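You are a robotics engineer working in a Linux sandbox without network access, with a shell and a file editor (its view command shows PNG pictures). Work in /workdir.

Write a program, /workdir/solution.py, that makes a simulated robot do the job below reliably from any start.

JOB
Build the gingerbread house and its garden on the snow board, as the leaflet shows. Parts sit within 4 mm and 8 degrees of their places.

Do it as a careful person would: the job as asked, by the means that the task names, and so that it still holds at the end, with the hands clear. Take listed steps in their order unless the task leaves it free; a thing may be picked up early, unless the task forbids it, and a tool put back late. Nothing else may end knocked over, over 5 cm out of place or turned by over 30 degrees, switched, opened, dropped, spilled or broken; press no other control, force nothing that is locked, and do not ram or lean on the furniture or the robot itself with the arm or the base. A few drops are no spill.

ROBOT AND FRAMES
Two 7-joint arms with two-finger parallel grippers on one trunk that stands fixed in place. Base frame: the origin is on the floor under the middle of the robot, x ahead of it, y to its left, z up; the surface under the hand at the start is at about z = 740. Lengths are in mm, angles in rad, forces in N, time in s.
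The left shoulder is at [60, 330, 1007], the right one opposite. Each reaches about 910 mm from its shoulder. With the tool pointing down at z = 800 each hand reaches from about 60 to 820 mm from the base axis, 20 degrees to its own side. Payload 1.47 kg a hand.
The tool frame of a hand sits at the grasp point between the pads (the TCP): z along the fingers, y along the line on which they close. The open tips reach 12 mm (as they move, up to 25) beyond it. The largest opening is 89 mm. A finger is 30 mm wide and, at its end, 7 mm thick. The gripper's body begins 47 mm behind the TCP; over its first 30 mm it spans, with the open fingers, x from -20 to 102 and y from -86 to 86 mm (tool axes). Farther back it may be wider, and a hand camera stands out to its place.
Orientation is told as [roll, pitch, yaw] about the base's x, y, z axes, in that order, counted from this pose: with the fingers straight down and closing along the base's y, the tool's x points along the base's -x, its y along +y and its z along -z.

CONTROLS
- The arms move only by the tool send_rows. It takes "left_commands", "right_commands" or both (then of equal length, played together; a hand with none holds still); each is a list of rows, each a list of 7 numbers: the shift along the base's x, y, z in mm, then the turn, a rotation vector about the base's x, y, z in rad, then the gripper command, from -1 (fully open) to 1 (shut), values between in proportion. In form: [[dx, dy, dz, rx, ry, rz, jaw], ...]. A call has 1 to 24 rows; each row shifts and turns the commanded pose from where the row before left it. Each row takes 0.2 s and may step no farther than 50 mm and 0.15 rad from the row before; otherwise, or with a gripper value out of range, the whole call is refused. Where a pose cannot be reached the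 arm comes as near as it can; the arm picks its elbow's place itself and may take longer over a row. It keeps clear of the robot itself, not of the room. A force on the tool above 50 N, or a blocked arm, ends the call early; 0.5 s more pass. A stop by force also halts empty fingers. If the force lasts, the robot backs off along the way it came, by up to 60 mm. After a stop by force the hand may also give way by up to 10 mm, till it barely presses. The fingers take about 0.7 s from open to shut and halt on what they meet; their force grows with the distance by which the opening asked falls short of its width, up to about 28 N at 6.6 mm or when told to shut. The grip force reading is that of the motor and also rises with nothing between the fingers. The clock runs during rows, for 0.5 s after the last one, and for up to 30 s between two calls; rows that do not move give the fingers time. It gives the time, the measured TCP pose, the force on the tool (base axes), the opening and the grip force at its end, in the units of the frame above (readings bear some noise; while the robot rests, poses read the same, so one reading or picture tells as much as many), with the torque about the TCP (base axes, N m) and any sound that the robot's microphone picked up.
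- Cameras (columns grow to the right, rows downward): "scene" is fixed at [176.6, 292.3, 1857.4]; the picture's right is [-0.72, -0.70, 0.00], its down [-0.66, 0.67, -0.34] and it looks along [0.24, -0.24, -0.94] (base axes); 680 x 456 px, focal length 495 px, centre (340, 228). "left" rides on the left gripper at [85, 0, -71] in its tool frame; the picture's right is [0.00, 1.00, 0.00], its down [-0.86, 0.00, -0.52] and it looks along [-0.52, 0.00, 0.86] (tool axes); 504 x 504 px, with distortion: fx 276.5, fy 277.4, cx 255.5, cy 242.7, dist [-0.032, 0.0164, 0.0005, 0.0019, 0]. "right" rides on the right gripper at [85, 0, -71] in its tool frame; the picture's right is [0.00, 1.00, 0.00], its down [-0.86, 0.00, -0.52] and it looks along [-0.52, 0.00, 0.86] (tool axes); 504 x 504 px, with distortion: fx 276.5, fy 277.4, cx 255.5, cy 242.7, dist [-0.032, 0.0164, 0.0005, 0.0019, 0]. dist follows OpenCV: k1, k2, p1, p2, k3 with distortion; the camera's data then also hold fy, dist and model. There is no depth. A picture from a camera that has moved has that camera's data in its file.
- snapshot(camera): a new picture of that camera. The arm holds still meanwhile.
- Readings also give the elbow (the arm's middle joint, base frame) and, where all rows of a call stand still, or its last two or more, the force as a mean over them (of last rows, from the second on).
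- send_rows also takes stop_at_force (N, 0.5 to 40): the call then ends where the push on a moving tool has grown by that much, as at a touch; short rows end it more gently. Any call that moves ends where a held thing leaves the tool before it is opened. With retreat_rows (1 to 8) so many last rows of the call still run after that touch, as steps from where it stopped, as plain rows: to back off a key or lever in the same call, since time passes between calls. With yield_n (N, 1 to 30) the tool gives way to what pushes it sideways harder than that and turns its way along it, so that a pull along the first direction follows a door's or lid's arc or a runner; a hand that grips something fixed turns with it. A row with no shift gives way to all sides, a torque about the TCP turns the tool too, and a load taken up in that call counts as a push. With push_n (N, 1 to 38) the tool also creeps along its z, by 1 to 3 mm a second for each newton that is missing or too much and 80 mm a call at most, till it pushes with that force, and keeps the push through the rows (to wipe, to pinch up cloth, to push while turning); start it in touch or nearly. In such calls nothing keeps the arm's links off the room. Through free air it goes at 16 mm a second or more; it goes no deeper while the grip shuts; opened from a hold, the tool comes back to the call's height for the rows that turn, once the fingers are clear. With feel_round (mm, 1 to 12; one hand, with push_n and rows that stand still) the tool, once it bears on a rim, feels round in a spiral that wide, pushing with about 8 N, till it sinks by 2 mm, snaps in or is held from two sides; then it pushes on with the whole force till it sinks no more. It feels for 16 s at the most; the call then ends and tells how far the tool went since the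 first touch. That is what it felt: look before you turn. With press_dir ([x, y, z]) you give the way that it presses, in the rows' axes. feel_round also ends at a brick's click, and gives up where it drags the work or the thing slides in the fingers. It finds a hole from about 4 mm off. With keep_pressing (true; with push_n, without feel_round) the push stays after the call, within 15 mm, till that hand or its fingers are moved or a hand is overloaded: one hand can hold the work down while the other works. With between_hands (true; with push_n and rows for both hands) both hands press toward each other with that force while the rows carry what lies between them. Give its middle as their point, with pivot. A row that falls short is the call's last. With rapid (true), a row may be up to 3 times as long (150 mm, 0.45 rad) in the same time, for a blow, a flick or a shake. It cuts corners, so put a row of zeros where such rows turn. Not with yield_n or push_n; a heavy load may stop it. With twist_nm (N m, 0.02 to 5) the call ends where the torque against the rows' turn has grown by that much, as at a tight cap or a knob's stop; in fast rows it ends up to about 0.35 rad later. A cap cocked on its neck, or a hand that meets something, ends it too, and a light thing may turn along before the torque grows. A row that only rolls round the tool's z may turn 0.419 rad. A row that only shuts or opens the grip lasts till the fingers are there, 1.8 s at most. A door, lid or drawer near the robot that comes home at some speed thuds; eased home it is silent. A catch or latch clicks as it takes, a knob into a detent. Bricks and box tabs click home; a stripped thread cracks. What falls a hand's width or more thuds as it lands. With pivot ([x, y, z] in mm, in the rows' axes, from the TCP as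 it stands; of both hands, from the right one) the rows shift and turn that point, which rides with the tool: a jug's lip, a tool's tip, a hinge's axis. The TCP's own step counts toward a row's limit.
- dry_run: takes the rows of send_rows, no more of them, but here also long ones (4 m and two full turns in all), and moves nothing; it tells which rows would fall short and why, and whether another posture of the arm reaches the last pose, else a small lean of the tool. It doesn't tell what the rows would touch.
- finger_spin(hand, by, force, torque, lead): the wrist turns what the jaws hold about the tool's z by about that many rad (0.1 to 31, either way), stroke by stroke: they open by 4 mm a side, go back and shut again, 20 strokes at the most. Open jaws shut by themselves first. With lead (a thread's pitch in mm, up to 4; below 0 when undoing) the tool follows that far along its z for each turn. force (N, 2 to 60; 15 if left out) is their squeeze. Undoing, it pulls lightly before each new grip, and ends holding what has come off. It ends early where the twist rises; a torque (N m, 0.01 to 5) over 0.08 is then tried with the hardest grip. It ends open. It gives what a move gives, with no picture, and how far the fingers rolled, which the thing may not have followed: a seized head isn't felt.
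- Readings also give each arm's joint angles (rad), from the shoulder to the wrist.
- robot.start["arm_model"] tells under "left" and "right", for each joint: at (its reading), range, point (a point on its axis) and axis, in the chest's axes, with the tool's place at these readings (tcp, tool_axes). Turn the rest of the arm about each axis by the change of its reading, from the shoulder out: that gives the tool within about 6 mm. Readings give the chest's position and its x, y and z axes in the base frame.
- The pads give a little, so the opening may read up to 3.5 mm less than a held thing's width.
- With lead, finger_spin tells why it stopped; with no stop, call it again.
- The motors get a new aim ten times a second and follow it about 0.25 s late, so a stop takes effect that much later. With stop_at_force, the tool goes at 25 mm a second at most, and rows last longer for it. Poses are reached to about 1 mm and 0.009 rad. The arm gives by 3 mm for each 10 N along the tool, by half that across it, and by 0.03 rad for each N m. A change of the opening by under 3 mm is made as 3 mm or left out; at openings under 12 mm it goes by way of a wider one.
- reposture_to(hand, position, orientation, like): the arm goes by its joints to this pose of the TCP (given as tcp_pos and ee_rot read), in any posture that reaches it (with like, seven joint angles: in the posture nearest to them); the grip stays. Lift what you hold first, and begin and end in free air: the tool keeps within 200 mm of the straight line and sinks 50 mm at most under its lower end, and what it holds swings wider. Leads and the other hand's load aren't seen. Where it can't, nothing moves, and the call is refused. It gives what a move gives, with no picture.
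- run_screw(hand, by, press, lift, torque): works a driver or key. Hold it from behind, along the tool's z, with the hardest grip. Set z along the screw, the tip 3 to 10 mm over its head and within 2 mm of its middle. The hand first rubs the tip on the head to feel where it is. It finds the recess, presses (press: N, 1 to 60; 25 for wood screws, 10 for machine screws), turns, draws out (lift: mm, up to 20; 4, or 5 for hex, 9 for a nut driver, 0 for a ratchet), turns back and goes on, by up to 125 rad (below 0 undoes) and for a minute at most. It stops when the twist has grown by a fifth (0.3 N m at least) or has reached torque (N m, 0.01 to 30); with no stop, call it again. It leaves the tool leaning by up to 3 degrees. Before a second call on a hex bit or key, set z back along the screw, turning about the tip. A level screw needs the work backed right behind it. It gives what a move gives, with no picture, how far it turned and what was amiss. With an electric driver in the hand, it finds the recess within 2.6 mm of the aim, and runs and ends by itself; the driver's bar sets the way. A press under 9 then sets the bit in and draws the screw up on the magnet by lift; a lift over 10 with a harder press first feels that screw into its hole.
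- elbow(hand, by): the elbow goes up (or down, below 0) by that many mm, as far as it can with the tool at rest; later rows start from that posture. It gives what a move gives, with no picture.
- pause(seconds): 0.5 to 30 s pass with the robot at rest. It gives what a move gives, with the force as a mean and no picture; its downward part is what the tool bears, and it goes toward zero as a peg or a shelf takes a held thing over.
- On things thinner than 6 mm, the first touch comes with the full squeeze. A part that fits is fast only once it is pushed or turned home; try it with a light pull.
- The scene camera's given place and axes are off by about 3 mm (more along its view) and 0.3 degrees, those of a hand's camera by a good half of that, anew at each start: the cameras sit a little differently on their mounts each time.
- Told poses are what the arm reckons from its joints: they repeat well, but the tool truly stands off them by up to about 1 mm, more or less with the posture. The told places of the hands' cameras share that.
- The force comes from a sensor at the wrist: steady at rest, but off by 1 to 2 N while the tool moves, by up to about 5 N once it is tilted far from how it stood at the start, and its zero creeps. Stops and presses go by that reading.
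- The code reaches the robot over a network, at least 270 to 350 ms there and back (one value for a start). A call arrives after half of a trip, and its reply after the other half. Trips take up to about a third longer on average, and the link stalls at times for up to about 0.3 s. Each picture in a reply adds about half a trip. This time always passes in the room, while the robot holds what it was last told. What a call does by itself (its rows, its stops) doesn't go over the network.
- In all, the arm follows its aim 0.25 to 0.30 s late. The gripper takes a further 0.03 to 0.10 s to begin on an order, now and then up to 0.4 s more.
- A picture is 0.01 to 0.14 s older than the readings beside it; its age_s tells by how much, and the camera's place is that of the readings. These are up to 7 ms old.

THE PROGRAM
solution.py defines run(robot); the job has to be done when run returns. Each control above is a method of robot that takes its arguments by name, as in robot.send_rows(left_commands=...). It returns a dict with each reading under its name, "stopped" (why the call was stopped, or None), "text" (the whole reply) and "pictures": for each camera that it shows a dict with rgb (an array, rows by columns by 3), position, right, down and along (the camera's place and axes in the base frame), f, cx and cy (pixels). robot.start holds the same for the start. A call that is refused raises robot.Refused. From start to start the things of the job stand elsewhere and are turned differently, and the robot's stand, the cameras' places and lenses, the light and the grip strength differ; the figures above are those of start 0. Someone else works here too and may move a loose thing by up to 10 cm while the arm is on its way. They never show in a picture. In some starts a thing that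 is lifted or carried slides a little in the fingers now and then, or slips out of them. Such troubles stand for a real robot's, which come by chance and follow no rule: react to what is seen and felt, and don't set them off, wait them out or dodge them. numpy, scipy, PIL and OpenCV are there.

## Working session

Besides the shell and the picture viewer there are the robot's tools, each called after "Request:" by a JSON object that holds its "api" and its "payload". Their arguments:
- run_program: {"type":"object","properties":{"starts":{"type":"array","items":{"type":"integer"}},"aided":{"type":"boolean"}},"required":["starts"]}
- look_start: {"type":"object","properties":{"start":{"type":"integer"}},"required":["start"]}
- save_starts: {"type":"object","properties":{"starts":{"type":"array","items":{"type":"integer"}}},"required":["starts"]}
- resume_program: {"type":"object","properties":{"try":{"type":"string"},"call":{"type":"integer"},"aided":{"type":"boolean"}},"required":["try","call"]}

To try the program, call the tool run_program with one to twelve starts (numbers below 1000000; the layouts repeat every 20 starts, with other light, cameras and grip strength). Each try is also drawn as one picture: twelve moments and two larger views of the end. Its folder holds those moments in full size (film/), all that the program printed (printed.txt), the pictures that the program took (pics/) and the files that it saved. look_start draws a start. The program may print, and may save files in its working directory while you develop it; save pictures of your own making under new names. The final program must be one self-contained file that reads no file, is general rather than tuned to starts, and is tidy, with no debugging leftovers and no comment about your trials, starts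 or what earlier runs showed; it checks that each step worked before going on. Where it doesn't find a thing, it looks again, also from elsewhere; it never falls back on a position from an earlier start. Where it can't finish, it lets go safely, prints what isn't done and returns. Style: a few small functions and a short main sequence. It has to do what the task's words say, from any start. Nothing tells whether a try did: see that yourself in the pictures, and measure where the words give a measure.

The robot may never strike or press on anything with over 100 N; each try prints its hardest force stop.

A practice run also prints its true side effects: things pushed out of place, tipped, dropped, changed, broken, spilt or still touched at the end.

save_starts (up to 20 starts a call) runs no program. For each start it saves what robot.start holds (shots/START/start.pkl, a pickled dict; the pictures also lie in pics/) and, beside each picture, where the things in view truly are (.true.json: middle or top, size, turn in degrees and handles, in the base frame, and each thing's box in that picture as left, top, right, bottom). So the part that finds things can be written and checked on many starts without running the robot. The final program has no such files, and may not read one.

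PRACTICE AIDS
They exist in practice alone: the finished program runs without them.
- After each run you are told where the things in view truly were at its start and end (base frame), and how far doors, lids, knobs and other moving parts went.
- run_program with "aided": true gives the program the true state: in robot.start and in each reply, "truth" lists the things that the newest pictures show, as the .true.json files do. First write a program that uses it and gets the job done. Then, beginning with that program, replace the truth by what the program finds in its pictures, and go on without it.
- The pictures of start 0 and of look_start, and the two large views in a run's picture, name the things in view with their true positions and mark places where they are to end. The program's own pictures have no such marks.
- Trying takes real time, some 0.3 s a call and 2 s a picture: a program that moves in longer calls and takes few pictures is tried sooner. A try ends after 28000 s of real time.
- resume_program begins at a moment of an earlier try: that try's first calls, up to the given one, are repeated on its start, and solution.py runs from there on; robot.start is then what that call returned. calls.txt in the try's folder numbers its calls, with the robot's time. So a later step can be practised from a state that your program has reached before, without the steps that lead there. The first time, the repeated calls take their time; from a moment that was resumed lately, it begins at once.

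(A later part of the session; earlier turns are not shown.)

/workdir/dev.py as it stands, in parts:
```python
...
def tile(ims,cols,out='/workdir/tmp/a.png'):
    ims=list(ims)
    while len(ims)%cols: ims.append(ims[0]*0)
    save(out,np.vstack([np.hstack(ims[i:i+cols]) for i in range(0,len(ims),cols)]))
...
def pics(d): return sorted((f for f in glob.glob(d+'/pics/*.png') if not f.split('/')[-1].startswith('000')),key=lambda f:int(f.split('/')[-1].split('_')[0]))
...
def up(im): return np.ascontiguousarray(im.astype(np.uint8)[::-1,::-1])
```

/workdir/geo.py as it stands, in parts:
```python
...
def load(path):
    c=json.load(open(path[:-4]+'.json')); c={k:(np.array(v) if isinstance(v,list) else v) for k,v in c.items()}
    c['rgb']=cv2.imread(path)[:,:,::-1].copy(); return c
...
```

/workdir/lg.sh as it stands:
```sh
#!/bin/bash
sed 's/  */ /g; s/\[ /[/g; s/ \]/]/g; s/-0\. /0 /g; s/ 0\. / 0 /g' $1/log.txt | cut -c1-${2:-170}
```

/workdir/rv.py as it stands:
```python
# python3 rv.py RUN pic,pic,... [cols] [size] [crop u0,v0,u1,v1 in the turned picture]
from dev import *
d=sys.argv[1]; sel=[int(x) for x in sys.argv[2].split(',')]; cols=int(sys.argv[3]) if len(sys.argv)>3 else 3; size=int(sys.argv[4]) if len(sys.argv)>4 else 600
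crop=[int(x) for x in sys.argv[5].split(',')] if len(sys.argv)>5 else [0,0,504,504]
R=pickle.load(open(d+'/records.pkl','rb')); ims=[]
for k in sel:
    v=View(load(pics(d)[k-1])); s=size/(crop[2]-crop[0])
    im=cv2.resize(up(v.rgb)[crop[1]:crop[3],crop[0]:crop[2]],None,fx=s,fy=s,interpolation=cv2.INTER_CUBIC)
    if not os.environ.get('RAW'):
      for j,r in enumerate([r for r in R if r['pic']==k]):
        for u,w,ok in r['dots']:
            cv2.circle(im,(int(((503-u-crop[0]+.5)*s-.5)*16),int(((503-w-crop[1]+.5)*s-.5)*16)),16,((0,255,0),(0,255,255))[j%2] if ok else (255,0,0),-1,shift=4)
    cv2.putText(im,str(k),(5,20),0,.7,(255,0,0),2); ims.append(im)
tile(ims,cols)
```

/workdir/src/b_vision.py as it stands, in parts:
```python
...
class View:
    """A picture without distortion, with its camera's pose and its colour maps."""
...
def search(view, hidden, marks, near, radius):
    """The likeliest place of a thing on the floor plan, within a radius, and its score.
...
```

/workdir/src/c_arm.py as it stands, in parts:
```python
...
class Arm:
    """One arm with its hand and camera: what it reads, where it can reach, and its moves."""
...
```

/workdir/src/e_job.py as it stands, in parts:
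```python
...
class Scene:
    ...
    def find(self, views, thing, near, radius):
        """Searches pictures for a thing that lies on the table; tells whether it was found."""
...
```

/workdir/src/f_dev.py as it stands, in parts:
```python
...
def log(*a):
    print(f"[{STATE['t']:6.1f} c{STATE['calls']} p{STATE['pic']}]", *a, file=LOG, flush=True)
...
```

```bash
cd /workdir
./lg.sh runs/020_start117 170 | sed -n '17,22p;38,50p;108,126p'; ./lg.sh runs/020_start111 170 | sed -n '126,175p'
```

```text
[23.1 c14 p2] find yellow lollipop [353.4 -147.1 751. 0 78. 57.1] score 0.94 share 0.97
[23.1 c14 p2] find yellow lollipop [352. -150. 751. 0 78. 56.5] score 0.90 share 0.95
[23.1 c14 p2] == gable
[23.1 c14 p2] plan gable: left cost 0.26 grip 3 goal [0. 68. -12. 0 0. 180.]
[38.8 c19 p3] fit wall rack d [-3.4 1.4 -0.6 -0.1 0 0.1] share 0.79 n 719 
[38.8 c19 p3] fit gable d [-0.1 -0.6 0.1 -0.4 0 0.] share 0.80 n 293 true: [-1.2 -1.9 0.8] yaw -0 tilt 0/0
[103.0 c51 p6] == gable
[103.0 c51 p6] plan gable: left cost 0.08 grip 0 goal [0. -22. -12. 0 0. 0.]
[116.0 c57 p7] fit wall rack d [-2.7 -2.2 0.5 -0.2 0 -0.2] share 0.63 n 628 
[116.0 c57 p7] fit gable d [-0.1 0.5 0 -0.2 0 -0.1] share 0.36 n 302 true: [2.6 -6.2 1.3] yaw 0 tilt 6/0
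[120.4 c59 p7] FAIL transfer the fingers met something on the way down 0.5 28.2
[120.4 c59 p7] FAIL the fingers met something on the way down true: [2.6 -6.2 1.3] yaw 0 tilt 6/0
[125.4 c61 p7] == gable
[125.4 c61 p7] plan gable: left cost 0.08 grip 3 goal [0. -22. -12. 0 0. 180.]
[136.6 c67 p8] fit wall rack d [2.9 2.3 -0.4 0 0.1 0.2] share 0.79 n 626 
[136.6 c67 p8] fit gable d [-0.1 -0.7 0 -0.3 0 0.2] share 0.77 n 337 true: [-1.3 -1.6 1.7] yaw -0 tilt 0/0
[146.2 c72 p8] grip 0.8 width 6.4 force 25.6
[154.0 c77 p9] fit snow board d [1.3 -0.8 -1.4 -0.3 -0.1 0.] share 0.97 n 735 
[154.0 c77 p9] hand gable pinch 26.3 width 6.4 true: [-1. 0.2 0.7] yaw 0 tilt 3/3
[401.1 c196 p22] upright [-0.9 0.1 7.4 -0.2 -0.5 -0.2] F [-0.6 -0.6 -0.4]
[403.0 c197 p22] push [-1. 0.4 0.5 0 -0.4 -0.3] F [0. -0.4 -0.2]
[409.0 c202 p23] fit snow board d [0.5 -0.2 -0.1 -0.1 0 -0.] share 0.97 n 798 
[409.0 c202 p23] fit door d [0.4 -0.7 0.3 0.5 -0.2 0.1] share 0.64 n 76 true: [-0.7 2.3 1.1] yaw 0 tilt 0/0
[409.0 c202 p23] == roof panel
[409.0 c202 p23] plan roof panel: right cost 0.73 grip 0 goal [-33.6 23. 88.9 45. 0 -90.]
[424.1 c209 p24] fit roof panel d [-2.1 -2.3 0.1 0 0 -0.1] share 0.90 n 307 true: [-1. 0.1 -0.1] yaw -0 tilt 0/0
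[433.5 c214 p24] grip 0.8 width 16.0 force 0.0
[436.2 c216 p24] grip 1.5 width 16.0 force 0.1
[438.7 c218 p24] grip 2.2 width 14.7 force 0.0
[438.7 c218 p24] FAIL transfer the fingers missed it 0.0 14.7
[438.7 c218 p24] FAIL the fingers missed it true: [1.1 2.3 -0.2] yaw -0 tilt 0/0
[443.6 c220 p24] == roof panel
[443.6 c220 p24] plan roof panel: right cost 1.23 grip 0 goal [-33.6 23. 88.9 45. 0 -90.]
[448.2 c224 p25] fit roof panel d [-0.1 -6. 0 0 0 -0.5] share 0.06 n 305 true: [12.9 89.1 -0.3] yaw -1 tilt 0/0
[448.2 c224 p25] find roof panel [408.2 -347. 739.7 0.1 0.2 179.9] score 0.84 share 0.84
[448.2 c224 p25] plan roof panel: right cost 1.26 grip 0 goal [-33.6 23. 88.9 45. 0 -90.]
[455.9 c229 p26] fit roof panel d [-0.4 0 0.4 0 0 -0.2] share 0.82 n 307 true: [0.1 2. 0.3] yaw 0 tilt 0/0
[465.1 c234 p26] grip 0.8 width 17.6 force 4.0
[471.8 c230 p25] touch [0. 0.] at [-0.6 0.3 -0.8] F [-0.6 0.3 -0.8]
[471.8 c230 p25] aim [0. 0.] at [-0.6 0.3 -0.8] true: [-1.7 0.1 12.2] yaw 0 tilt 45/45
[476.2 c231 p25] push [-1. 0.4 0.5 0.4 0 -0.] F [-0.7 0.4 -0.7]
[482.3 c236 p26] fit snow board d [-0.1 -0.3 0.1 0 0 -0.] share 0.93 n 458 
[482.3 c236 p26] fit roof panel d [-0.4 -2.3 1.3 -0.2 -0.1 0.1] share 0.88 n 167 true: [-4. -3. 1.3] yaw 0 tilt 45/45
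[482.3 c236 p26] == roof panel
[482.3 c236 p26] plan roof panel: left cost 0.75 grip 2 goal [33.6 23. 88.9 45. 0 90.]
[491.0 c241 p27] fit roof panel d [4.5 -1.6 0.1 -0.1 -0.2 -0.2] share 0.90 n 313 true: [1.7 -2.4 -0.1] yaw 0 tilt 0/0
[500.1 c246 p27] grip 0.8 width 15.9 force 0.1
[502.7 c248 p27] grip 1.5 width 15.9 force 0.1
[505.1 c250 p27] grip 2.2 width 14.8 force 0.0
[505.1 c250 p27] FAIL transfer the fingers missed it 0.0 14.8
[505.1 c250 p27] FAIL the fingers missed it true: [-2.8 -0.9 -0.2] yaw 0 tilt 0/0
[510.2 c252 p27] == roof panel
[510.2 c252 p27] plan roof panel: left cost 1.24 grip 2 goal [33.6 23. 88.9 45. 0 90.]
[514.7 c256 p28] fit roof panel d [0.8 -3.3 0 0 0 -1.3] share 0.11 n 312 true: [78.3 -13.5 -0.4] yaw -1 tilt 0/0
[514.7 c256 p28] find roof panel [428.5 381.1 740. -0.1 -0.1 -104.3] score 0.73 share 0.52
[514.7 c256 p28] plan roof panel: left cost 1.19 grip 2 goal [33.6 23. 88.9 45. 0 90.]
[528.2 c262 p29] fit roof panel d [3.4 1.6 -0.1 0 0 0.2] share 0.53 n 310 true: [2.9 9.5 0.] yaw 0 tilt 0/0
[537.2 c267 p29] grip 0.8 width 17.7 force 3.3
[539.8 c269 p29] grip 1.5 width 17.1 force 4.5
[542.4 c271 p29] grip 2.2 width 17.1 force 6.6
[550.6 c276 p30] fit snow board d [-1.7 5.1 -0.5 0.2 0.1 0.] share 0.98 n 515 
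[550.6 c276 p30] hand roof panel pinch 6.5 width 17.1 true: [0.3 9.3 0.9] yaw 0 tilt 45/45
[550.6 c276 p30] hold roof panel d [-0.1 0.3 -0.8 0.7 0.5 -0.1] share 0.43
[556.9 c280 p31] fit snow board d [0 -0.7 0 0.1 0 0.] share 0.78 n 487 
[556.9 c280 p31] hold roof panel d [0.4 0.1 1.1 0.2 -0.8 0.1] share 0.27
[565.8 c283 p31] touch [0. 0.] at [0.7 -0.4 0.9] F [0.4 0.6 -0.9]
[565.8 c283 p31] aim [0. 0.] at [0.7 -0.4 0.9] true: [-0.5 10.7 11.3] yaw 0 tilt 46/45
[567.2 c284 p31] push [0.7 -0.8 12.8 -0.2 0.2 0.2] F [0.4 0.5 -1.1]
[573.1 c287 p31] touch [-1.75 0.] at [-2. 0.2 0.8] F [0.2 0.4 -0.7]
[573.1 c287 p31] aim [-1.75 0.] at [-2. 0.2 0.8] true: [2.2 10.2 11.3] yaw 1 tilt 46/45
[574.4 c288 p31] push [-2.1 -0.2 12.4 0.2 0.1 -0.3] F [0.4 0.5 -0.9]
[580.4 c291 p31] touch [1.75 0.] at [2. 0.1 0.2] F [0.1 0.6 -0.8]
[580.4 c291 p31] aim [1.75 0.] at [2. 0.1 0.2] true: [-1.8 10. 12.] yaw 0 tilt 46/45
[581.8 c292 p31] push [1.8 -0.1 12.1 -0.3 0.2 0.2] F [0. 0.5 -0.6]
[588.5 c295 p31] touch [0. -3.25] at [0.9 -3.1 0.] F [0.2 0.4 -1.1]
[588.5 c295 p31] aim [0. -3.25] at [0.9 -3.1 0.] true: [-0.6 13.4 12.1] yaw 0 tilt 46/45
[590.0 c296 p31] push [0.6 -2.7 11.8 0.1 -0.1 0.1] F [0.1 0.5 -0.7]
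[597.1 c299 p31] touch [0. 3.25] at [0.7 3. 0.] F [0.2 0.3 -1.]
[597.1 c299 p31] aim [0. 3.25] at [0.7 3. 0.] true: [-0.4 7.4 12.1] yaw 0 tilt 46/45
[598.4 c300 p31] push [0.7 2.7 11.9 0.1 -0.1 0.1] F [0.4 0.3 -1.]
[605.4 c303 p31] touch [-2. -3.] at [-1.7 -3.2 -0.4] F [0. 0.3 -0.6]
[605.4 c303 p31] aim [-2. -3.] at [-1.7 -3.2 -0.4] true: [2. 13.5 12.5] yaw 0 tilt 46/45
[606.8 c304 p31] push [-2. -3.4 11.2 0.1 -0.1 0.] F [0.2 0.2 -0.9]
[614.2 c307 p31] touch [2. 3.] at [2.2 2.9 -0.6] F [0.2 0.2 -0.2]
[614.2 c307 p31] aim [2. 3.] at [2.2 2.9 -0.6] true: [-1.9 7.5 12.7] yaw 0 tilt 46/45
[615.7 c308 p31] push [1.7 3.1 11.3 0.1 -0.1 0.1] F [-0.5 0 -0.1]
[621.7 c311 p31] touch [-2. 3.] at [-1.5 3.2 -0.8] F [0.1 0.1 -0.4]
[621.7 c311 p31] aim [-2. 3.] at [-1.5 3.2 -0.8] true: [1.8 7.1 12.9] yaw 0 tilt 46/45
```

```bash
cd /workdir; ./lg.sh runs/020_start108 150 | sed -n '248,290p'; for s in 100 101 106 108 111 117; do echo "-- $s"; ./lg.sh runs/020_start$s 150 | awk '/== .*lolli/{on=1} on' | grep -A2 "gauge\|plan" | grep "gauge\|foot\|less\|plan" | sed 's/^\[[^]]* p/p/' | awk '{printf "%s ", $0} /less/{print ""}' | sed 's/p[0-9]*\] \(foot\|less\)/\1/g; s/goal \[[^]]*\]//; s/gauge \[[^]]*\]//' | cut -c1-220 | head -7; done
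```

```text
[1056.3 c499 p57] slide [4.4 -0.9 -4.7] F [1. -1.1 -0.1]
[1058.0 c500 p57] upright [1.3 -0.8 7.8 0.1 0.1 -0.1] F [1.7 -0.7 0.1]
[1060.2 c501 p57] push [1.6 -0.9 1.1 0.2 0.1 -0.2] F [0.3 -0.1 0.2]
[1066.3 c506 p58] fit snow board d [0.4 0.3 0.4 -0.1 -0.1 -0.] share 0.96 n 433 
[1066.3 c506 p58] fit fence d [1.1 0.9 -1.6 -0.7 0.8 0.9] share 0.93 n 71 true: [0.9 -0.1 -1.1] yaw 0 tilt 0/0
[1066.3 c506 p58] == red lollipop
[1066.3 c506 p58] plan red lollipop: right cost 1.37 grip 2 goal [-27. -80. 32. 0 0. 15.]
[1090.4 c514 p59] fit red lollipop d [-0.3 1.8 -1.4 0 0 0.] share 0.77 n 226 true: [-0.7 2.8 -0.5] yaw 88 tilt 78/78
[1099.9 c519 p59] grip 0.8 width 21.5 force 7.6
[1113.6 c525 p60] fit snow board d [-2.4 -0.1 -0.4 0 0.1 -0.2] share 0.75 n 264 
[1113.6 c525 p60] hand red lollipop pinch 7.5 width 21.5 true: [-0.6 -0.6 -0.1] yaw 78 tilt 1/0
[1125.7 c529 p60] touch [2.89 -10.61] at [3.9 -11. 0.1] F [0.7 -0.8 0.7]
[1127.0 c531 p61] fit snow board d [-0.4 -1.1 0.1 -0.1 0 -0.1] share 0.76 n 289 
[1127.0 c531 p61] gauge [4.5 -9.9 -0.2] true: [-0.4 0.5 0.2] yaw 79 tilt 0/0
[1127.0 c531 p61] foot [-1.2 0 -0.] 0.80
[1127.0 c531 p61] less hole [-1.1 0.4 0.]
[1132.5 c533 p61] touch [0. 0.] at [0.4 -0.6 -0.] F [0.5 -1.1 1.2]
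[1136.8 c535 p61] touch [-0.25 0.75] at [-0.2 0.9 0.1] F [0.8 -0.9 0.8]
[1141.4 c537 p61] touch [-1. -0.5] at [-0.3 -1. -0.] F [0.4 -1.1 0.9]
[1146.2 c539 p61] touch [1.25 0.5] at [1.7 0.8 -0.3] F [0.6 -0.6 1.]
[1150.7 c541 p61] touch [-1.25 0.] at [-0.7 0 -0.] F [0.9 -1.1 1.]
[1155.1 c543 p61] touch [1.5 -0.75] at [1.9 -0.8 -0.] F [0.6 -1. 0.8]
[1159.6 c545 p61] touch [-1.75 0.5] at [-1.8 0.6 -0.3] F [0.7 -0.9 1.]
[1164.0 c547 p61] touch [0.5 1.5] at [0.1 1.5 0.] F [0.8 -1. 0.8]
[1168.5 c549 p61] touch [-1.75 -1.] at [-1.4 -1. -0.] F [0.7 -0.7 1.1]
[1173.0 c551 p61] touch [0.5 -2.] at [0.1 -2.2 -0.1] F [0.8 -0.7 0.9]
[1178.0 c555 p62] fit snow board d [1.5 1.2 -0.5 0 0.1 0.2] share 0.77 n 265 
[1178.0 c555 p62] hand red lollipop pinch 7.2 width 21.5 true: [-0.4 -0.3 -0.3] yaw 79 tilt 1/0
[1190.7 c559 p62] touch [2.81 -10.63] at [2.9 -10.5 0.5] F [0.8 -0.8 0.7]
[1192.1 c561 p63] fit snow board d [-0.3 -1.1 0 -0.1 0.1 -0.1] share 0.75 n 303 
[1192.1 c561 p63] gauge [3.2 -9.5 0.5] true: [-0.6 0 -0.2] yaw 79 tilt 1/0
[1192.1 c561 p63] foot [-0.2 0.6 0.] 0.77
[1192.1 c561 p63] less hole [1.2 0.4 0.]
[1197.5 c563 p63] touch [0. 0.] at [0.4 -0.2 -0.3] F [1. -0.7 0.4]
[1201.9 c565 p63] touch [-0.75 0.25] at [-0.4 0.1 -0.1] F [0.9 -0.9 0.5]
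[1206.7 c567 p63] touch [0.25 1.25] at [0.3 0.8 0.1] F [1.2 -0.7 0.6]
[1211.1 c569 p63] touch [-0.5 -1.25] at [-0.4 -1.4 -0.] F [0.8 -0.9 0.2]
[1215.3 c571 p63] touch [-1.5 0.25] at [-1.2 0.1 -0.1] F [0.8 -0.8 0.4]
[1219.8 c573 p63] touch [1.25 -1.] at [1.5 -1.5 -0.2] F [0.8 -1.3 1.1]
[1224.1 c575 p63] touch [1.75 0.25] at [2. 0.3 -0.] F [0.6 -1.2 0.3]
[1228.3 c577 p63] touch [-1. 1.5] at [-1.2 1.2 0.] F [0.7 -1.2 0.5]
[1232.6 c579 p63] touch [0.75 1.75] at [0.5 1.3 -0.1] F [0.8 -0.9 0.2]
[1237.0 c581 p63] touch [-1.75 -1.] at [-1.7 -0.4 -0.1] F [0.8 -0.9 0.1]
-- 100
p81] plan red lollipop: right cost 0.11 grip 0  p82] plan red lollipop: right cost 1.30 grip 0 goal [-27. -80. 32. 0 0. 105.] p85]  true: [-0.8 0.2 -0.1] yaw 79 tilt 1/0 foot [-0.6 1. -0.] 0.51 less hole [-0.8 0.4 0.] 
p86] plan yellow lollipop: right cost 1.11 grip 0  p89]  true: [-0.6 0.1 -0.1] yaw 77 tilt 1/0 foot [-0.6 0.2 0.] 0.35 less hole [-0.8 -0.2 -0.] 
-- 101
p85] plan red lollipop: right cost 1.10 grip 0  p92] plan red lollipop: right cost 1.17 grip 1 goal [-27. -80. 32. 0 0. 15.] p95]  true: [-1.1 -0.8 -1.] yaw -79 tilt 0/0 foot [-0.4 -1. 0.] 0.61 less hole [-0.6 -1. 0.] 
p96] plan yellow lollipop: right cost 1.76 grip 2  p99]  true: [-0.5 -0.2 0.9] yaw 78 tilt 2/0 foot [1. 1.2 -0.] 0.74 less hole [1.7 0.3 0.] 
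p101]  true: [-2.5 0.4 -2.] yaw 78 tilt 7/0 foot [-3. -2.6 0.] 0.58 less hole [-2.9 -3.2 0.] 
p103]  true: [-2.4 0 -0.9] yaw 78 tilt 4/0 foot [0.4 0 -0.] 0.69 less hole [1.8 -2. -0.] 
p105]  true: [-2.4 1.2 -0.1] yaw 79 tilt 9/0 foot [-1.6 1.6 -0.] 0.55 less hole [-1.4 -0.8 0.] 
p105] plan yellow lollipop: right cost 0.94 grip 0  p108]  true: [1.2 0.3 -1.5] yaw 78 tilt 2/0 foot [2. 3.2 -0.] 0.69 less hole [1.8 2.8 0.] 
-- 106
p97] plan red lollipop: right cost 1.26 grip 0  p100]  true: [-0.6 -0.5 1.] yaw 79 tilt 1/1 foot [-0.2 0 -0.] 0.55 less hole [-0.4 -0.2 -0.] 
p101] plan yellow lollipop: right cost 0.39 grip 0  p104]  true: [-7.7 -0.1 2.2] yaw -89 tilt 25/0 foot [-1.4 -1.8 -0.] 0.35 less hole [-1.2 -2. -0.] 
p106]  true: [-6.8 0.3 -1.5] yaw -88 tilt 27/1 foot [-0.2 0.8 0.] 0.35 less hole [0. 0.6 -0.] 
p108]  true: [-9.1 -0.7 -1.6] yaw -88 tilt 35/1 foot [-0.8 0.2 0.] 0.44 less hole [-0.6 0 -0.] 
-- 108
p58] plan red lollipop: right cost 1.37 grip 2  p61]  true: [-0.4 0.5 0.2] yaw 79 tilt 0/0 foot [-1.2 0 -0.] 0.80 less hole [-1.1 0.4 0.] 
p63]  true: [-0.6 0 -0.2] yaw 79 tilt 1/0 foot [-0.2 0.6 0.] 0.77 less hole [1.2 0.4 0.] 
p65]  true: [-1.3 0.1 0.3] yaw 79 tilt 4/1 foot [-3.2 0.2 -0.] 0.75 less hole [-2. 0.2 0.] 
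p67]  true: [-0.9 -0.2 -0.7] yaw 79 tilt 4/1 foot [-3.2 -0.2 -0.] 0.72 less hole [-0.7 0.1 0.] 
p67] plan red lollipop: right cost 1.74 grip 2  p70]  true: [-0.1 -0.5 0.4] yaw 79 tilt 1/1 foot [-0.8 0.2 -0.] 0.77 less hole [0. 0.5 0.] 
p72]  true: [0 -0.6 -0.8] yaw 79 tilt 2/1 foot [-2. 0 -0.] 0.74 less hole [-1. 0.3 0.] 
p74]  true: [0.1 0 -0.8] yaw 78 tilt 3/1 foot [-3. -0.4 -0.] 0.74 less hole [-0.6 -0.3 0.] 
-- 111
p76] plan red lollipop: left cost 1.62 grip 2  p79]  true: [-0.3 -0.3 3.3] yaw 79 tilt 0/0 foot [0.6 -2.2 0.] 0.56 less hole [0.8 -2.4 0.] 
p81]  true: [-0.5 0.7 1.5] yaw 79 tilt 3/0 foot [-1.2 -0.4 -0.] 0.68 less hole [0.2 -2. 0.] 
p83]  true: [-1.5 1.8 0.1] yaw 79 tilt 6/0 foot [-2.4 1. -0.] 0.75 less hole [-2. 1. 0.] 
p85]  true: [-1.5 0.9 1.3] yaw 80 tilt 5/1 foot [-1.4 -0.6 -0.] 0.69 less hole [-0.2 -1. 0.] 
p85] plan red lollipop: left cost 1.62 grip 2  p88]  true: [1. 0.2 3.4] yaw 78 tilt 0/0 foot [1. -2.4 0.] 0.52 less hole [2.2 -2.6 0.] 
p90]  true: [-0.3 1.1 1.2] yaw 78 tilt 5/0 foot [-2. -0.4 -0.] 0.76 less hole [-0.8 -0.2 0.] 
p92]  true: [-0.7 1.8 0.3] yaw 78 tilt 6/0 foot [-2. -0.2 -0.] 0.62 less hole [-1.2 -1.4 0.] 
-- 117
p61] plan red lollipop: right cost 2.45 grip 2  p61] plan red lollipop: right cost 2.45 grip 2 goal [-27. -80. 32. 0 0. 15.] p61] plan red lollipop: right cost 2.45 grip 2 goal [-27. -80. 32. 0 0. 15.] p61] plan yellow l
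p66]  true: [0.3 -0.1 -1.4] yaw 78 tilt 1/0 foot [2.8 -1. 0.] 0.71 less hole [0.5 0.4 0.] 
p68]  true: [-0.6 -0.6 0.1] yaw 78 tilt 1/0 foot [2.8 -1. 0.] 0.67 less hole [0.4 -0.6 0.] 
p70]  true: [-0.2 0 -0.8] yaw 79 tilt 2/0 foot [5.4 -1. 0.] 0.66 less hole [3.2 1.6 0.] 
p70] plan yellow lollipop: left cost 0.80 grip 1  p73]  true: [1.3 -0.9 2.6] yaw 79 tilt 1/0 foot [1.6 -1.8 0.] 0.66 less hole [-0.8 -2. 0.] 
p73] plan yellow lollipop: left cost 0.47 grip 0  p76]  true: [1. -0.3 0.] yaw 79 tilt 0/0 foot [1.4 -1.6 0.] 0.72 less hole [-1. -1.4 0.] 
p78]  true: [2.1 0 0.3] yaw 78 tilt 1/0 foot [1.6 -1.8 0.] 0.70 less hole [-0.8 -1.8 0.] 
```

```bash
cd /workdir; python3 rv.py runs/020_start108 61,63,65 3 500; cp tmp/a.png tmp/b.png; python3 rv.py runs/020_start111 79,81,83 3 500; cp tmp/a.png tmp/c.png; python3 rv.py runs/020_start117 66,73,76 3 500; python3 -c "
import cv2,numpy as np
cv2.imwrite('tmp/a.png',np.vstack([cv2.imread('tmp/'+k+'.png') for k in 'bca']))"
```

```text
(no output)
```

View /workdir/tmp/a.png

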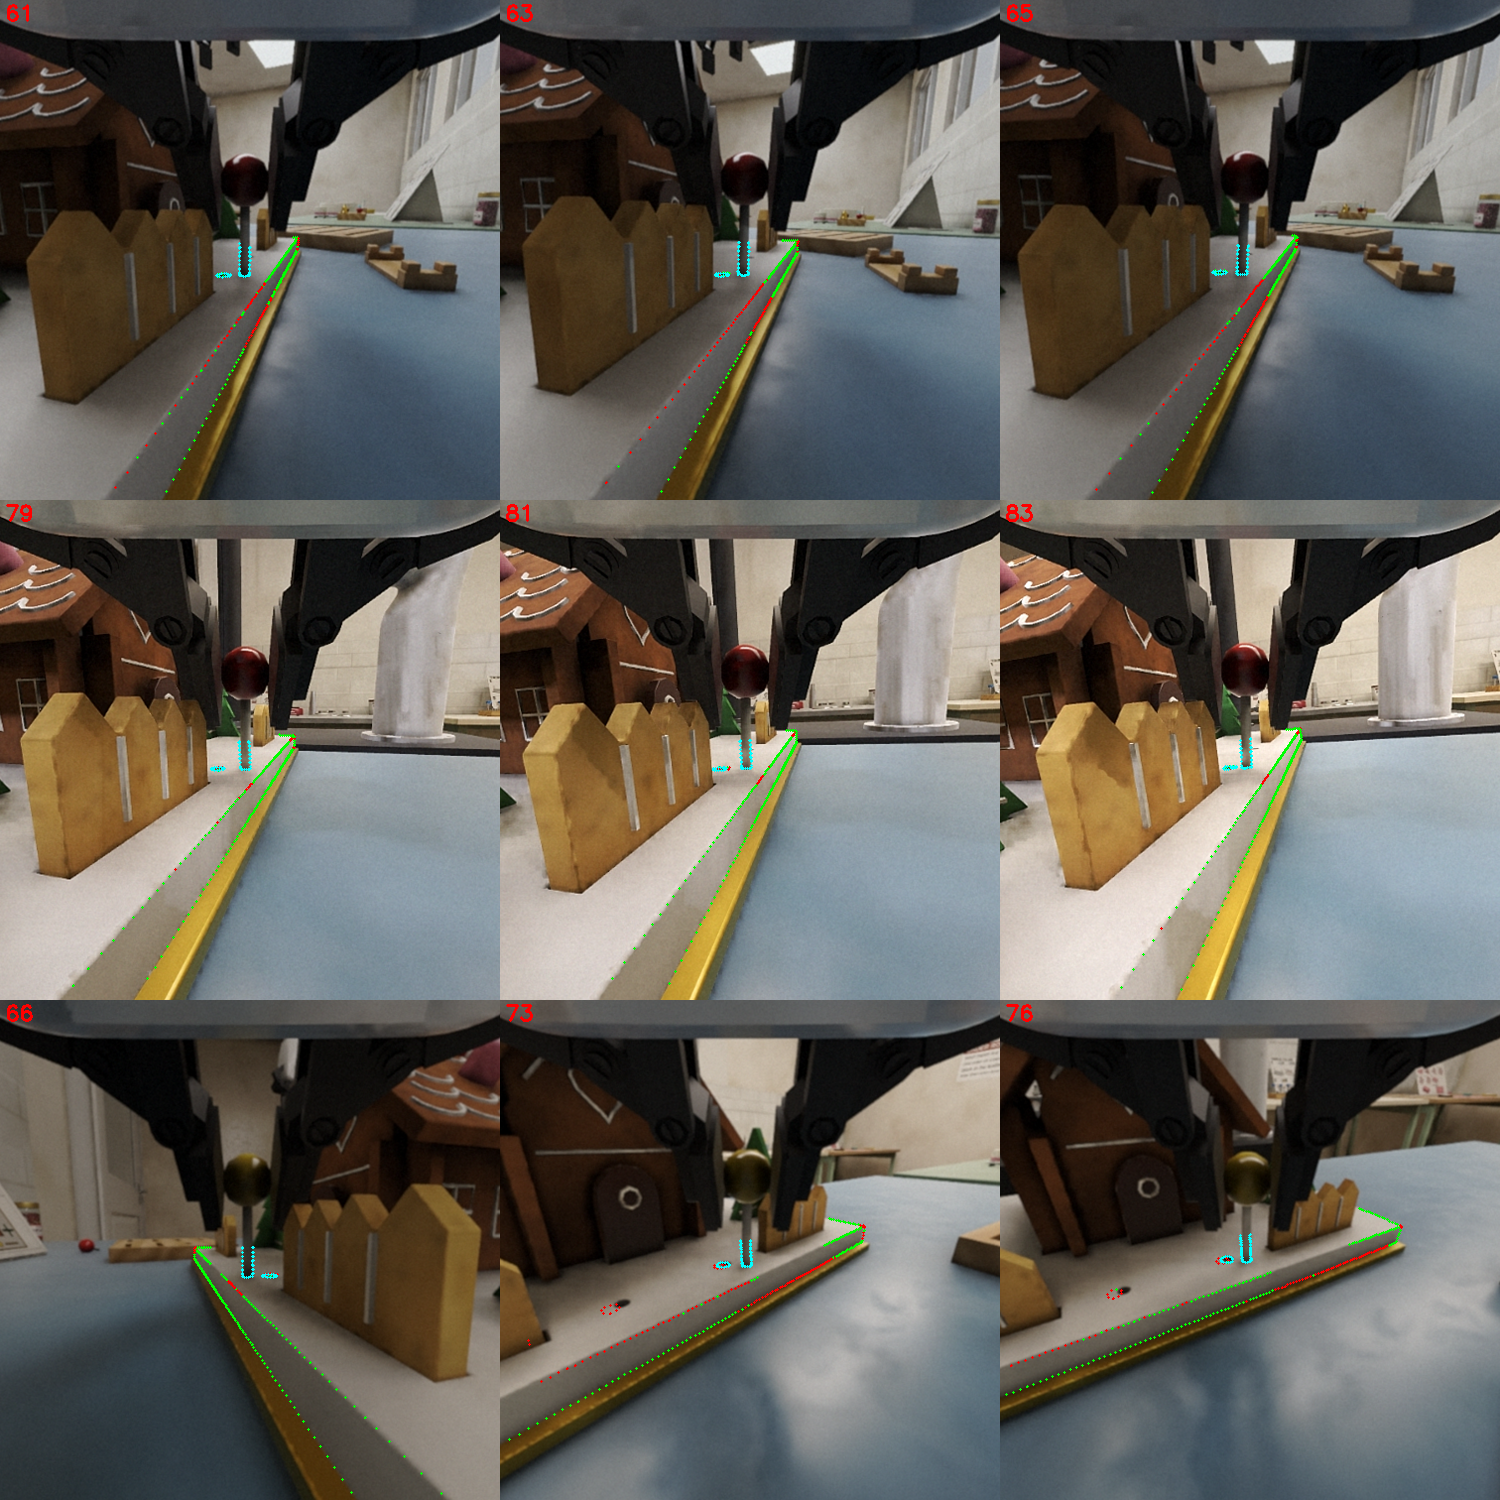

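```bash
cd /workdir; for s in 100 101 106 108 111 117; do echo "-- $s"; ./lg.sh runs/020_start$s 150 | awk '/== .*lolli/{on=1} on' | awk '/plan/{p=$0; sub(/.*plan/,"",p)} /gauge/{n=0} /touch/{n++; last=$0} /push/{if(n>0){sub(/.*touch/,"",last); sub(/F .*/,"",last); q=$0; sub(/.*push/,"",q); print p, "pecks",n,last, q}; n=0} /fit .*lolli/{if(n==0 && $0 ~ /tilt [0-9]\//) {q=$0; sub(/.*fit/,"",q); print "    ",q}}'; done; python3 - <<'E'
from dev import *
ims=[]
for d,k in (('108',61),('111',79),('117',73),('100',85),('101',95),('106',100)):
    R=[r for r in pickle.load(open(f'runs/020_start{d}/records.pkl','rb')) if r['pic']==k and r['foot']][0]
    v=View(load(pics(f'runs/020_start{d}')[k-1])); c=R['dots'][:,:2].mean(0).astype(int)
    im=v.rgb[c[1]-30:c[1]+30,c[0]-30:c[0]+30]; im=(im*220/np.percentile(im,97)).clip(0,255)
    ims.append(cv2.resize(up(im),None,fx=7,fy=7,interpolation=cv2.INTER_CUBIC))
tile(ims,3)
E
```

```text
-- 100
 red lollipop: right cost 1.30 grip 0 goal [-27. -80. 32. 0 0. 105.] pecks 4  [-1.25 0.75] at [-0.8 0.8 -5.]   [1.4 0.6 0 -0.1 0.2 0.2] F [0.8 -0.4 0.1]
      red lollipop d [-0.5 -0.3 1.1 -1.1 0.2 0.] share 0.40 n 107 true: [-0.4 -0.5 0.2] yaw 79 tilt 0/0
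 yellow lollipop: right cost 1.11 grip 0 goal [27. -80. 32. 0 0. 60.] pecks 2  [0.25 0.75] at [0.9 1.2 -4.6]   [0.9 0.4 0.1 -0.2 -0.3 0.4] F [0.8 0.1 0.3]
      yellow lollipop d [-0.4 0.2 1.5 0.2 0 0.] share 0.61 n 108 true: [0.4 -0.1 -0.2] yaw 78 tilt 0/0
-- 101
 red lollipop: right cost 1.17 grip 1 goal [-27. -80. 32. 0 0. 15.] pecks 2  [1.25 0.] at [1.1 -0.1 -4.6]   [1. 0.5 0.2 -0.3 0.1 0.1] F [-3.2 2.2 0.9]
      red lollipop d [-0.2 -0.2 0.2 0.5 0.1 -0.1] share 0.50 n 103 true: [-0.5 0.1 1.1] yaw -79 tilt 2/0
 yellow lollipop: right cost 0.94 grip 0 goal [27. -80. 32. 0 0. 60.] pecks 6  [-0.5 1.25] at [-0.4 1.6 -4.1]   [1.4 1.4 -0.1 0.1 -0.1 -0.1] F [-2. 0.6 0.4]
      yellow lollipop d [0.4 0.7 2. -1.5 -0.1 0.1] share 0.53 n 112 true: [1.9 0.6 0.] yaw 78 tilt 4/0
-- 106
 red lollipop: right cost 1.26 grip 0 goal [-27. -80. 32. 0 0. 135.] pecks 1  [0. 0.] at [0.2 0 -3.9]   [-0.4 0.1 -0.2 -0.1 -0.1 0.] F [0.6 0.8 1.1]
      red lollipop d [-0.1 -0.4 0.4 0.3 0 0.] share 0.46 n 106 true: [-1.4 -0.4 1.3] yaw 79 tilt 2/0
 yellow lollipop: right cost 0.39 grip 0 goal [27. -80. 32. 0 0. 45.] pecks 1  [0. 0.] at [0.6 0.5 -3.3]   [0.3 0.3 -0.9 0 0.1 0.2] F [-0.1 0.2 2.]
-- 108
 yellow lollipop: right cost 1.19 grip 1 goal [27. -80. 32. 0 0. 45.] pecks 1  [0. 0.] at [-0.3 -0.1 -4.2]   [0.2 0.5 0 -0.1 -0.1 -0.2] F [0.4 -0.9 1.5]
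      yellow lollipop d [-0.7 0.6 -0.1 -0.6 0.2 0.2] share 0.65 n 110 true: [0.6 -0.4 0.6] yaw 78 tilt 2/1
-- 111
 yellow lollipop: right cost 1.17 grip 0 goal [27. -80. 32. 0 0. 165.] pecks 7  [-1. 1.5] at [-1. 1.2 -4.7]   [1. -0.9 0 -0.2 0.2 0.1] F [-3.4 -1.8 2.1]
      yellow lollipop d [-0.3 -0.5 1.3 -1.3 0.2 -0.] share 0.54 n 105 true: [-0.3 0.9 1.1] yaw 78 tilt 0/0
-- 117
```

View /workdir/tmp/a.png

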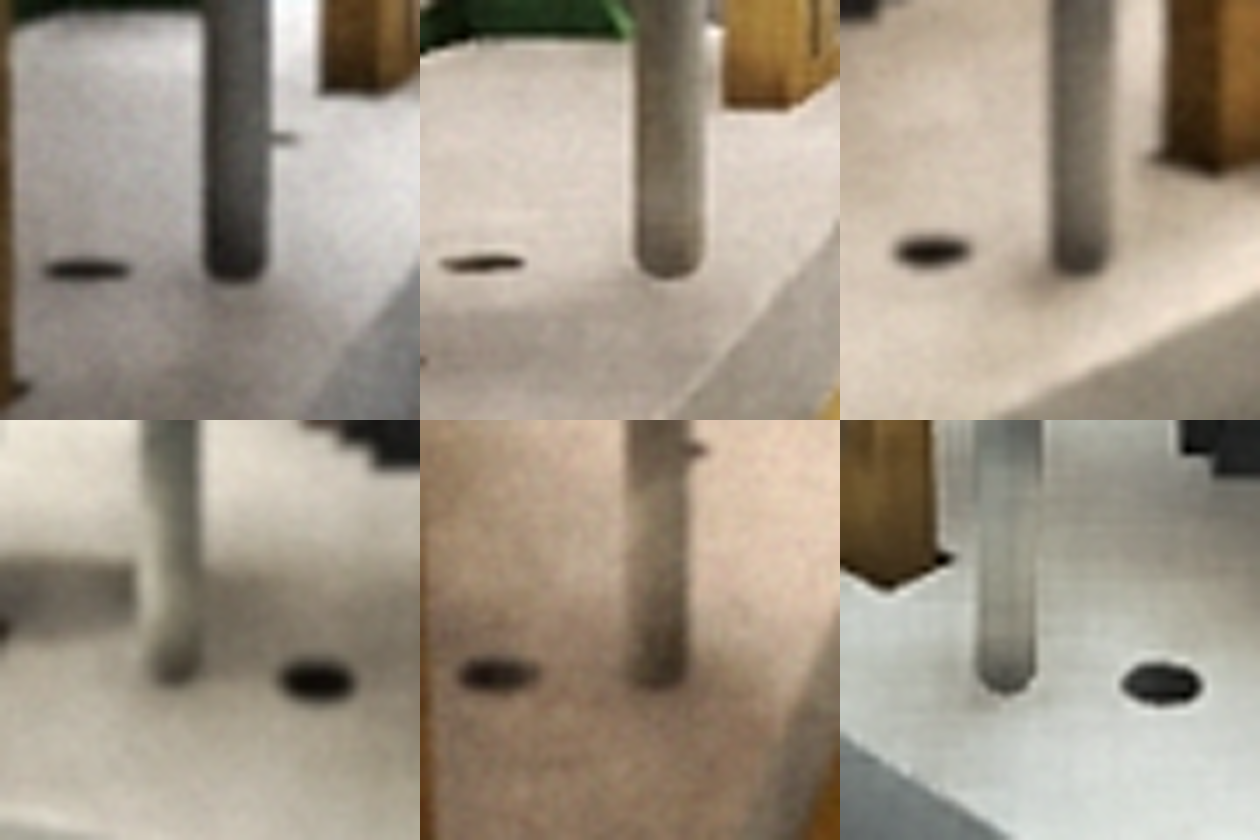

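```bash
cd /workdir
./lg.sh runs/020_start117 260 | sed -n '268,286p;378,388p'; ./lg.sh runs/020_start106 200 | sed -n '92,112p'; grep -c "dry run" runs/020*/log.txt
```

```text
[1038.4 c524 p60] push [0.4 -0.5 1.2 -0.2 -0.1 -0.3] F [0.8 -0.3 0.6]
[1044.4 c529 p61] fit snow board d [0.1 0.2 0.1 -0.1 0.1 0.] share 1.00 n 463 
[1044.4 c529 p61] fit fence d [0.3 0.7 -0.2 1.4 0 0.] share 0.82 n 76 true: [0.5 -1. -1.1] yaw 0 tilt 0/0
[1044.4 c529 p61] == red lollipop
[1044.4 c529 p61] plan red lollipop: right cost 2.45 grip 2 goal [-27. -80. 32. 0 0. 15.]
[1044.4 c530 p61] dry run: left hand would fall short: row 1 (row 1: the arm is stretched; short by 9.0 mm and 0.0 rad; another posture of the arm reaches the last pose) [-0.22 1. 0.84 1.14 -0.32 1.81 -2.5] [-0.67 -0.57 0 2.18 0 1.53 -2.59]
[1050.0 c531 p61] TEXT ['left hand out of reach, approached as far as the arm can: row 4 (row 4: the arm is stretched; short by 9.0 mm and 0.0 rad)']
[1050.0 c531 p61] FAIL the left arm fell short by 9 mm and 0 degrees true: [0.8 -1.8 5.8] yaw 88 tilt 78/78
[1050.0 c531 p61] == red lollipop
[1050.0 c531 p61] plan red lollipop: right cost 2.45 grip 2 goal [-27. -80. 32. 0 0. 15.]
[1050.0 c532 p61] dry run: left hand would fall short: row 1 (row 1: the arm is stretched; short by 10.0 mm and 0.0 rad; another posture of the arm reaches the last pose) [0.07 1.02 0.75 0.42 -0.27 2.36 -2.51] [-0.67 -0.57 0 2.18 0 1.53 -2.59]
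[1054.5 c533 p61] TEXT ['left hand out of reach, approached as far as the arm can: row 1 (row 1: the arm is stretched; short by 10.0 mm and 0.0 rad)']
[1054.5 c533 p61] FAIL the left arm fell short by 11 mm and 0 degrees true: [0.8 -1.8 5.8] yaw 88 tilt 78/78
[1054.5 c533 p61] == red lollipop
[1054.5 c533 p61] plan red lollipop: right cost 2.45 grip 2 goal [-27. -80. 32. 0 0. 15.]
[1054.5 c534 p61] dry run: left hand would fall short: row 1 (row 1: the arm is stretched; short by 8.0 mm and 0.0 rad; another posture of the arm reaches the last pose) [0.08 0.97 0.57 0.48 -0.12 2.33 -2.56] [-0.67 -0.57 0 2.18 0 1.53 -2.59]
[1059.1 c535 p61] TEXT ['left hand out of reach, approached as far as the arm can: row 1 (row 1: the arm is stretched; short by 8.0 mm and 0.0 rad)']
[1059.1 c535 p61] FAIL the left arm fell short by 6 mm and 0 degrees true: [0.8 -1.8 5.8] yaw 88 tilt 78/78
[1059.1 c535 p61] == yellow lollipop
[1444.5 c715 p73] touch [-1.25 0.75] at [-1.1 1.1 -0.1] F [0.7 -0.2 1.5]
[1449.2 c717 p73] touch [0.25 -1.5] at [1. -0.6 0.1] F [0.8 -0.6 1.5]
[1453.4 c719 p73] touch [-1.75 -0.25] at [-1.9 0.9 -0.2] F [0.7 0 0.7]
[1458.0 c721 p73] touch [0. -1.75] at [1.3 -1.1 0.1] F [0.1 -0.1 1.3]
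[1462.4 c723 p73] touch [-0.25 -1.75] at [0.6 -0.7 -0.2] F [0.5 -0.3 0.9]
[1467.0 c725 p73] touch [-1.75 -0.75] at [-0.9 0.3 -0.1] F [0.4 -0.4 0.6]
[1470.1 c727 p73] TEXT ['left hand out of reach, approached as far as the arm can: row 1 (row 1: the arm is stretched; short by 28.0 mm and 0.0 rad)']
[1470.1 c727 p73] FAIL transfer the left arm fell short by 56 mm and 0 degrees 7.3 21.8
[1472.2 c729 p73] dry run: left hand would fall short: row 3 (row 3: the arm is stretched; short by 30.0 mm and 0.087 rad; another posture of the arm reaches the last pose) [0.55 1.26 -0.15 0.45 0 2.09 -0.25] [-0.37 0.3 0.1 2.23 0.77 1.01 -2.41]
[1491.9 c737 p73] FAIL the left arm fell short by 56 mm and 0 degrees true: [-79.8 -59.8 -188.4] yaw -52 tilt 1/78
[1496.8 c739 p73] == yellow lollipop
[420.8 c225 p28] push [0. -2.1 9.5 -0.7 -0.7 0.2] F [-0.7 0.9 1.4]
[427.6 c230 p29] fit snow board d [0.3 -0.2 0.2 0 0 0.] share 0.91 n 726 
[427.6 c230 p29] fit side wall d [-0.5 -1.7 0.1 -1.1 0.5 -1.1] share 0.69 n 155 true: [-1.8 -2.7 7.4] yaw 1 tilt 7/0
[427.6 c230 p29] == door
[427.6 c230 p29] FAIL no grip reaches both its place and its goal true: [-3.8 -2.2 0.6] yaw 0 tilt 0/0
[433.5 c232 p29] == door
[433.5 c232 p29] FAIL no grip reaches both its place and its goal true: [-3.8 -2.2 0.6] yaw 0 tilt 0/0
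[439.0 c234 p29] == door
[439.0 c234 p29] FAIL no grip reaches both its place and its goal true: [-3.8 -2.2 0.6] yaw 0 tilt 0/0
[439.0 c234 p29] == roof panel
[439.0 c234 p29] plan roof panel: right cost 0.44 grip 2 goal [-33.6 23. 88.9 45. 0 -90.]
[458.9 c243 p30] fit roof panel d [-1.7 0.7 -0.4 0 -0.1 -0.1] share 0.84 n 308 true: [-2.1 0.7 -0.5] yaw -0 tilt 0/0
[468.0 c248 p30] grip 0.8 width 17.7 force 4.5
[470.4 c250 p30] grip 1.5 width 17.7 force 5.0
[474.5 c253 p30] STOP send_rows stopped in row 5 (right hand): the held thing left the tool; the commanded pose is now the measured one
[474.5 c253 p30] TEXT ['heard: thud']
[474.5 c253 p30] FAIL transfer stopped in row 5 (right hand): the held thing left the tool; the commanded pose is now the measured one 0.1 15.2
[474.5 c253 p30] FAIL stopped in row 5 (right hand): the held thing left the tool; the commanded pose is now the measured one true: [-2.6 0.5 -212.9] yaw -0 tilt 0/1
[479.4 c255 p30] == roof panel
[514.0 c270 p32] find gable [422.2 -387. 742.8 90. 0 -174.2] score 0.92 share 0.41
[514.0 c270 p32] find gable [542.7 -108.9 743. 90. 0 -141.6] score 0.48 share 0.29
runs/020_start100/log.txt:0
runs/020_start101/log.txt:0
runs/020_start106/log.txt:0
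runs/020_start108/log.txt:0
runs/020_start111/log.txt:0
runs/020_start117/log.txt:5
```

```bash
cd /workdir; python3 - <<'E'
import re,glob
# pecks per plate, fit shares after release
for d in sorted(glob.glob('runs/020*')):
    out=[];part=None
    for l in open(d+'/log.txt'):
        if '== ' in l:
            part=l.split('== ')[1].strip()[:5]; out.append([part,0,0,'',''])
        if not out: continue
        if ' touch [' in l: out[-1][1]+=1
        if ' gauge ' in l: out[-1][2]+=1
        m=re.search(r'foot \[\s*(\S+)\s+(\S+).*\] (\S+)',l)
        if m and 'lol' not in part: out[-1][3]=f' f{m[2]}/{m[3]}'
        m=re.search(r' fit (?!snow|wall rack|garden rack).* share (\S+)',l)
        if m: out[-1][4]=m[1]
    print(d[-3:],', '.join(f'{p} {n}/{g}{f} s{s}' for p,n,g,f,s in out if n))
E
```

```text
100 gable 1/1 s0.96, side  1/0 s0.93, side  1/0 s0.80, door 2/1 f0./0.36 s0.83, roof  1/0 s0.22, roof  1/0 s0.33, candy 2/0 s0.56, lower 1/1 s0.96, lower 4/4 s0.99, upper 2/0 s0.98, upper 1/0 s0.98, fence 1/1 f-1.4/0.81 s0.94, fence 1/1 f-0.6/0.80 s0.96, red l 5/1 f1./0.51 s0.40, yello 4/1 f0.2/0.35 s0.61
101 gable 1/1 s0.92, side  1/0 s0.82, door 1/1 f-2./0.64 s0.90, roof  1/0 s0.20, roof  11/0 s0.90, roof  1/0 s0.21, candy 1/0 s0.26, lower 1/1 s0.75, lower 1/1 s0.92, upper 1/0 s0.95, upper 1/0 s0.86, fence 1/1 f-2.6/0.84 s0.93, fence 2/1 f-0.2/0.60 s0.94, red l 3/1 f-1./0.61 s0.50, yello 45/4 f1.6/0.55 s0.72, yello 8/1 f3.2/0.69 s0.53
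106 gable 1/1 s0.83, side  2/0 s0.69, side  1/0 s0.69, roof  67/0 s0.88, roof  66/0 s0.83, roof  65/0 s0.84, candy 1/0 s0.28, lower 1/1 s0.66, lower 1/1 s0.82, upper 1/0 s1.00, upper 1/0 s1.00, fence 1/1 f-0.2/0.98 s0.97, fence 1/1 f0.2/0.99 s0.97, red l 2/1 f0./0.55 s0.46, yello 24/3 f0.2/0.44 s0.19
108 gable 2/1 s0.98, gable 3/1 s0.80, side  1/0 s0.93, side  1/0 s0.88, door 8/1 f0.8/0.50 s0.67, roof  1/0 s0.95, roof  1/0 s0.96, candy 2/0 s0.87, lower 1/1 s0.75, lower 1/1 s0.96, upper 1/0 s0.98, upper 1/0 s0.94, fence 6/1 f-1.2/0.77 s0.97, fence 9/1 f-1./0.68 s0.93, red l 44/4 f-0.2/0.72 s0.77, red l 44/4 f0.2/0.75 s0.81, red l 44/4 f0./0.72 s0.74, yello 2/1 f0.4/0.68 s0.65
111 gable 5/1 s0.86, gable 10/1 s0.84, side  1/0 s0.85, side  1/0 s0.78, door 1/1 f-2.2/0.75 s0.62, roof  1/0 s0.88, roof  31/0 s0.53, roof  32/0 s0.80, candy 2/0 s0.48, lower 1/1 s0.81, lower 1/1 s0.74, upper 1/0 s0.95, upper 2/0 s0.88, fence 2/1 f0.2/0.64 s0.99, fence 1/1 f-0.4/0.97 s0.96, red l 44/4 f-0.6/0.69 s0.75, red l 44/4 f0.8/0.69 s0.77, red l 44/4 f-0.4/0.69 s0.74, yello 8/1 f0.8/0.70 s0.54
117 gable 3/1 s0.88, gable 6/1 s0.95, side  1/0 s0.96, side  1/0 s0.82, door 1/1 f-2.4/0.62 s0.64, roof  1/0 s0.93, roof  1/0 s0.97, candy 2/0 s0.89, lower 2/1 s0.85, lower 1/1 s0.91, upper 1/0 s0.98, upper 1/0 s0.86, fence 3/1 f-1.4/0.79 s0.97, fence 1/1 f-2.2/0.98 s0.82, yello 44/4 f-1./0.66 s0.74, yello 11/1 f-1.8/0.66 s0.83, yello 44/4 f-1./0.74 s0.77
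```

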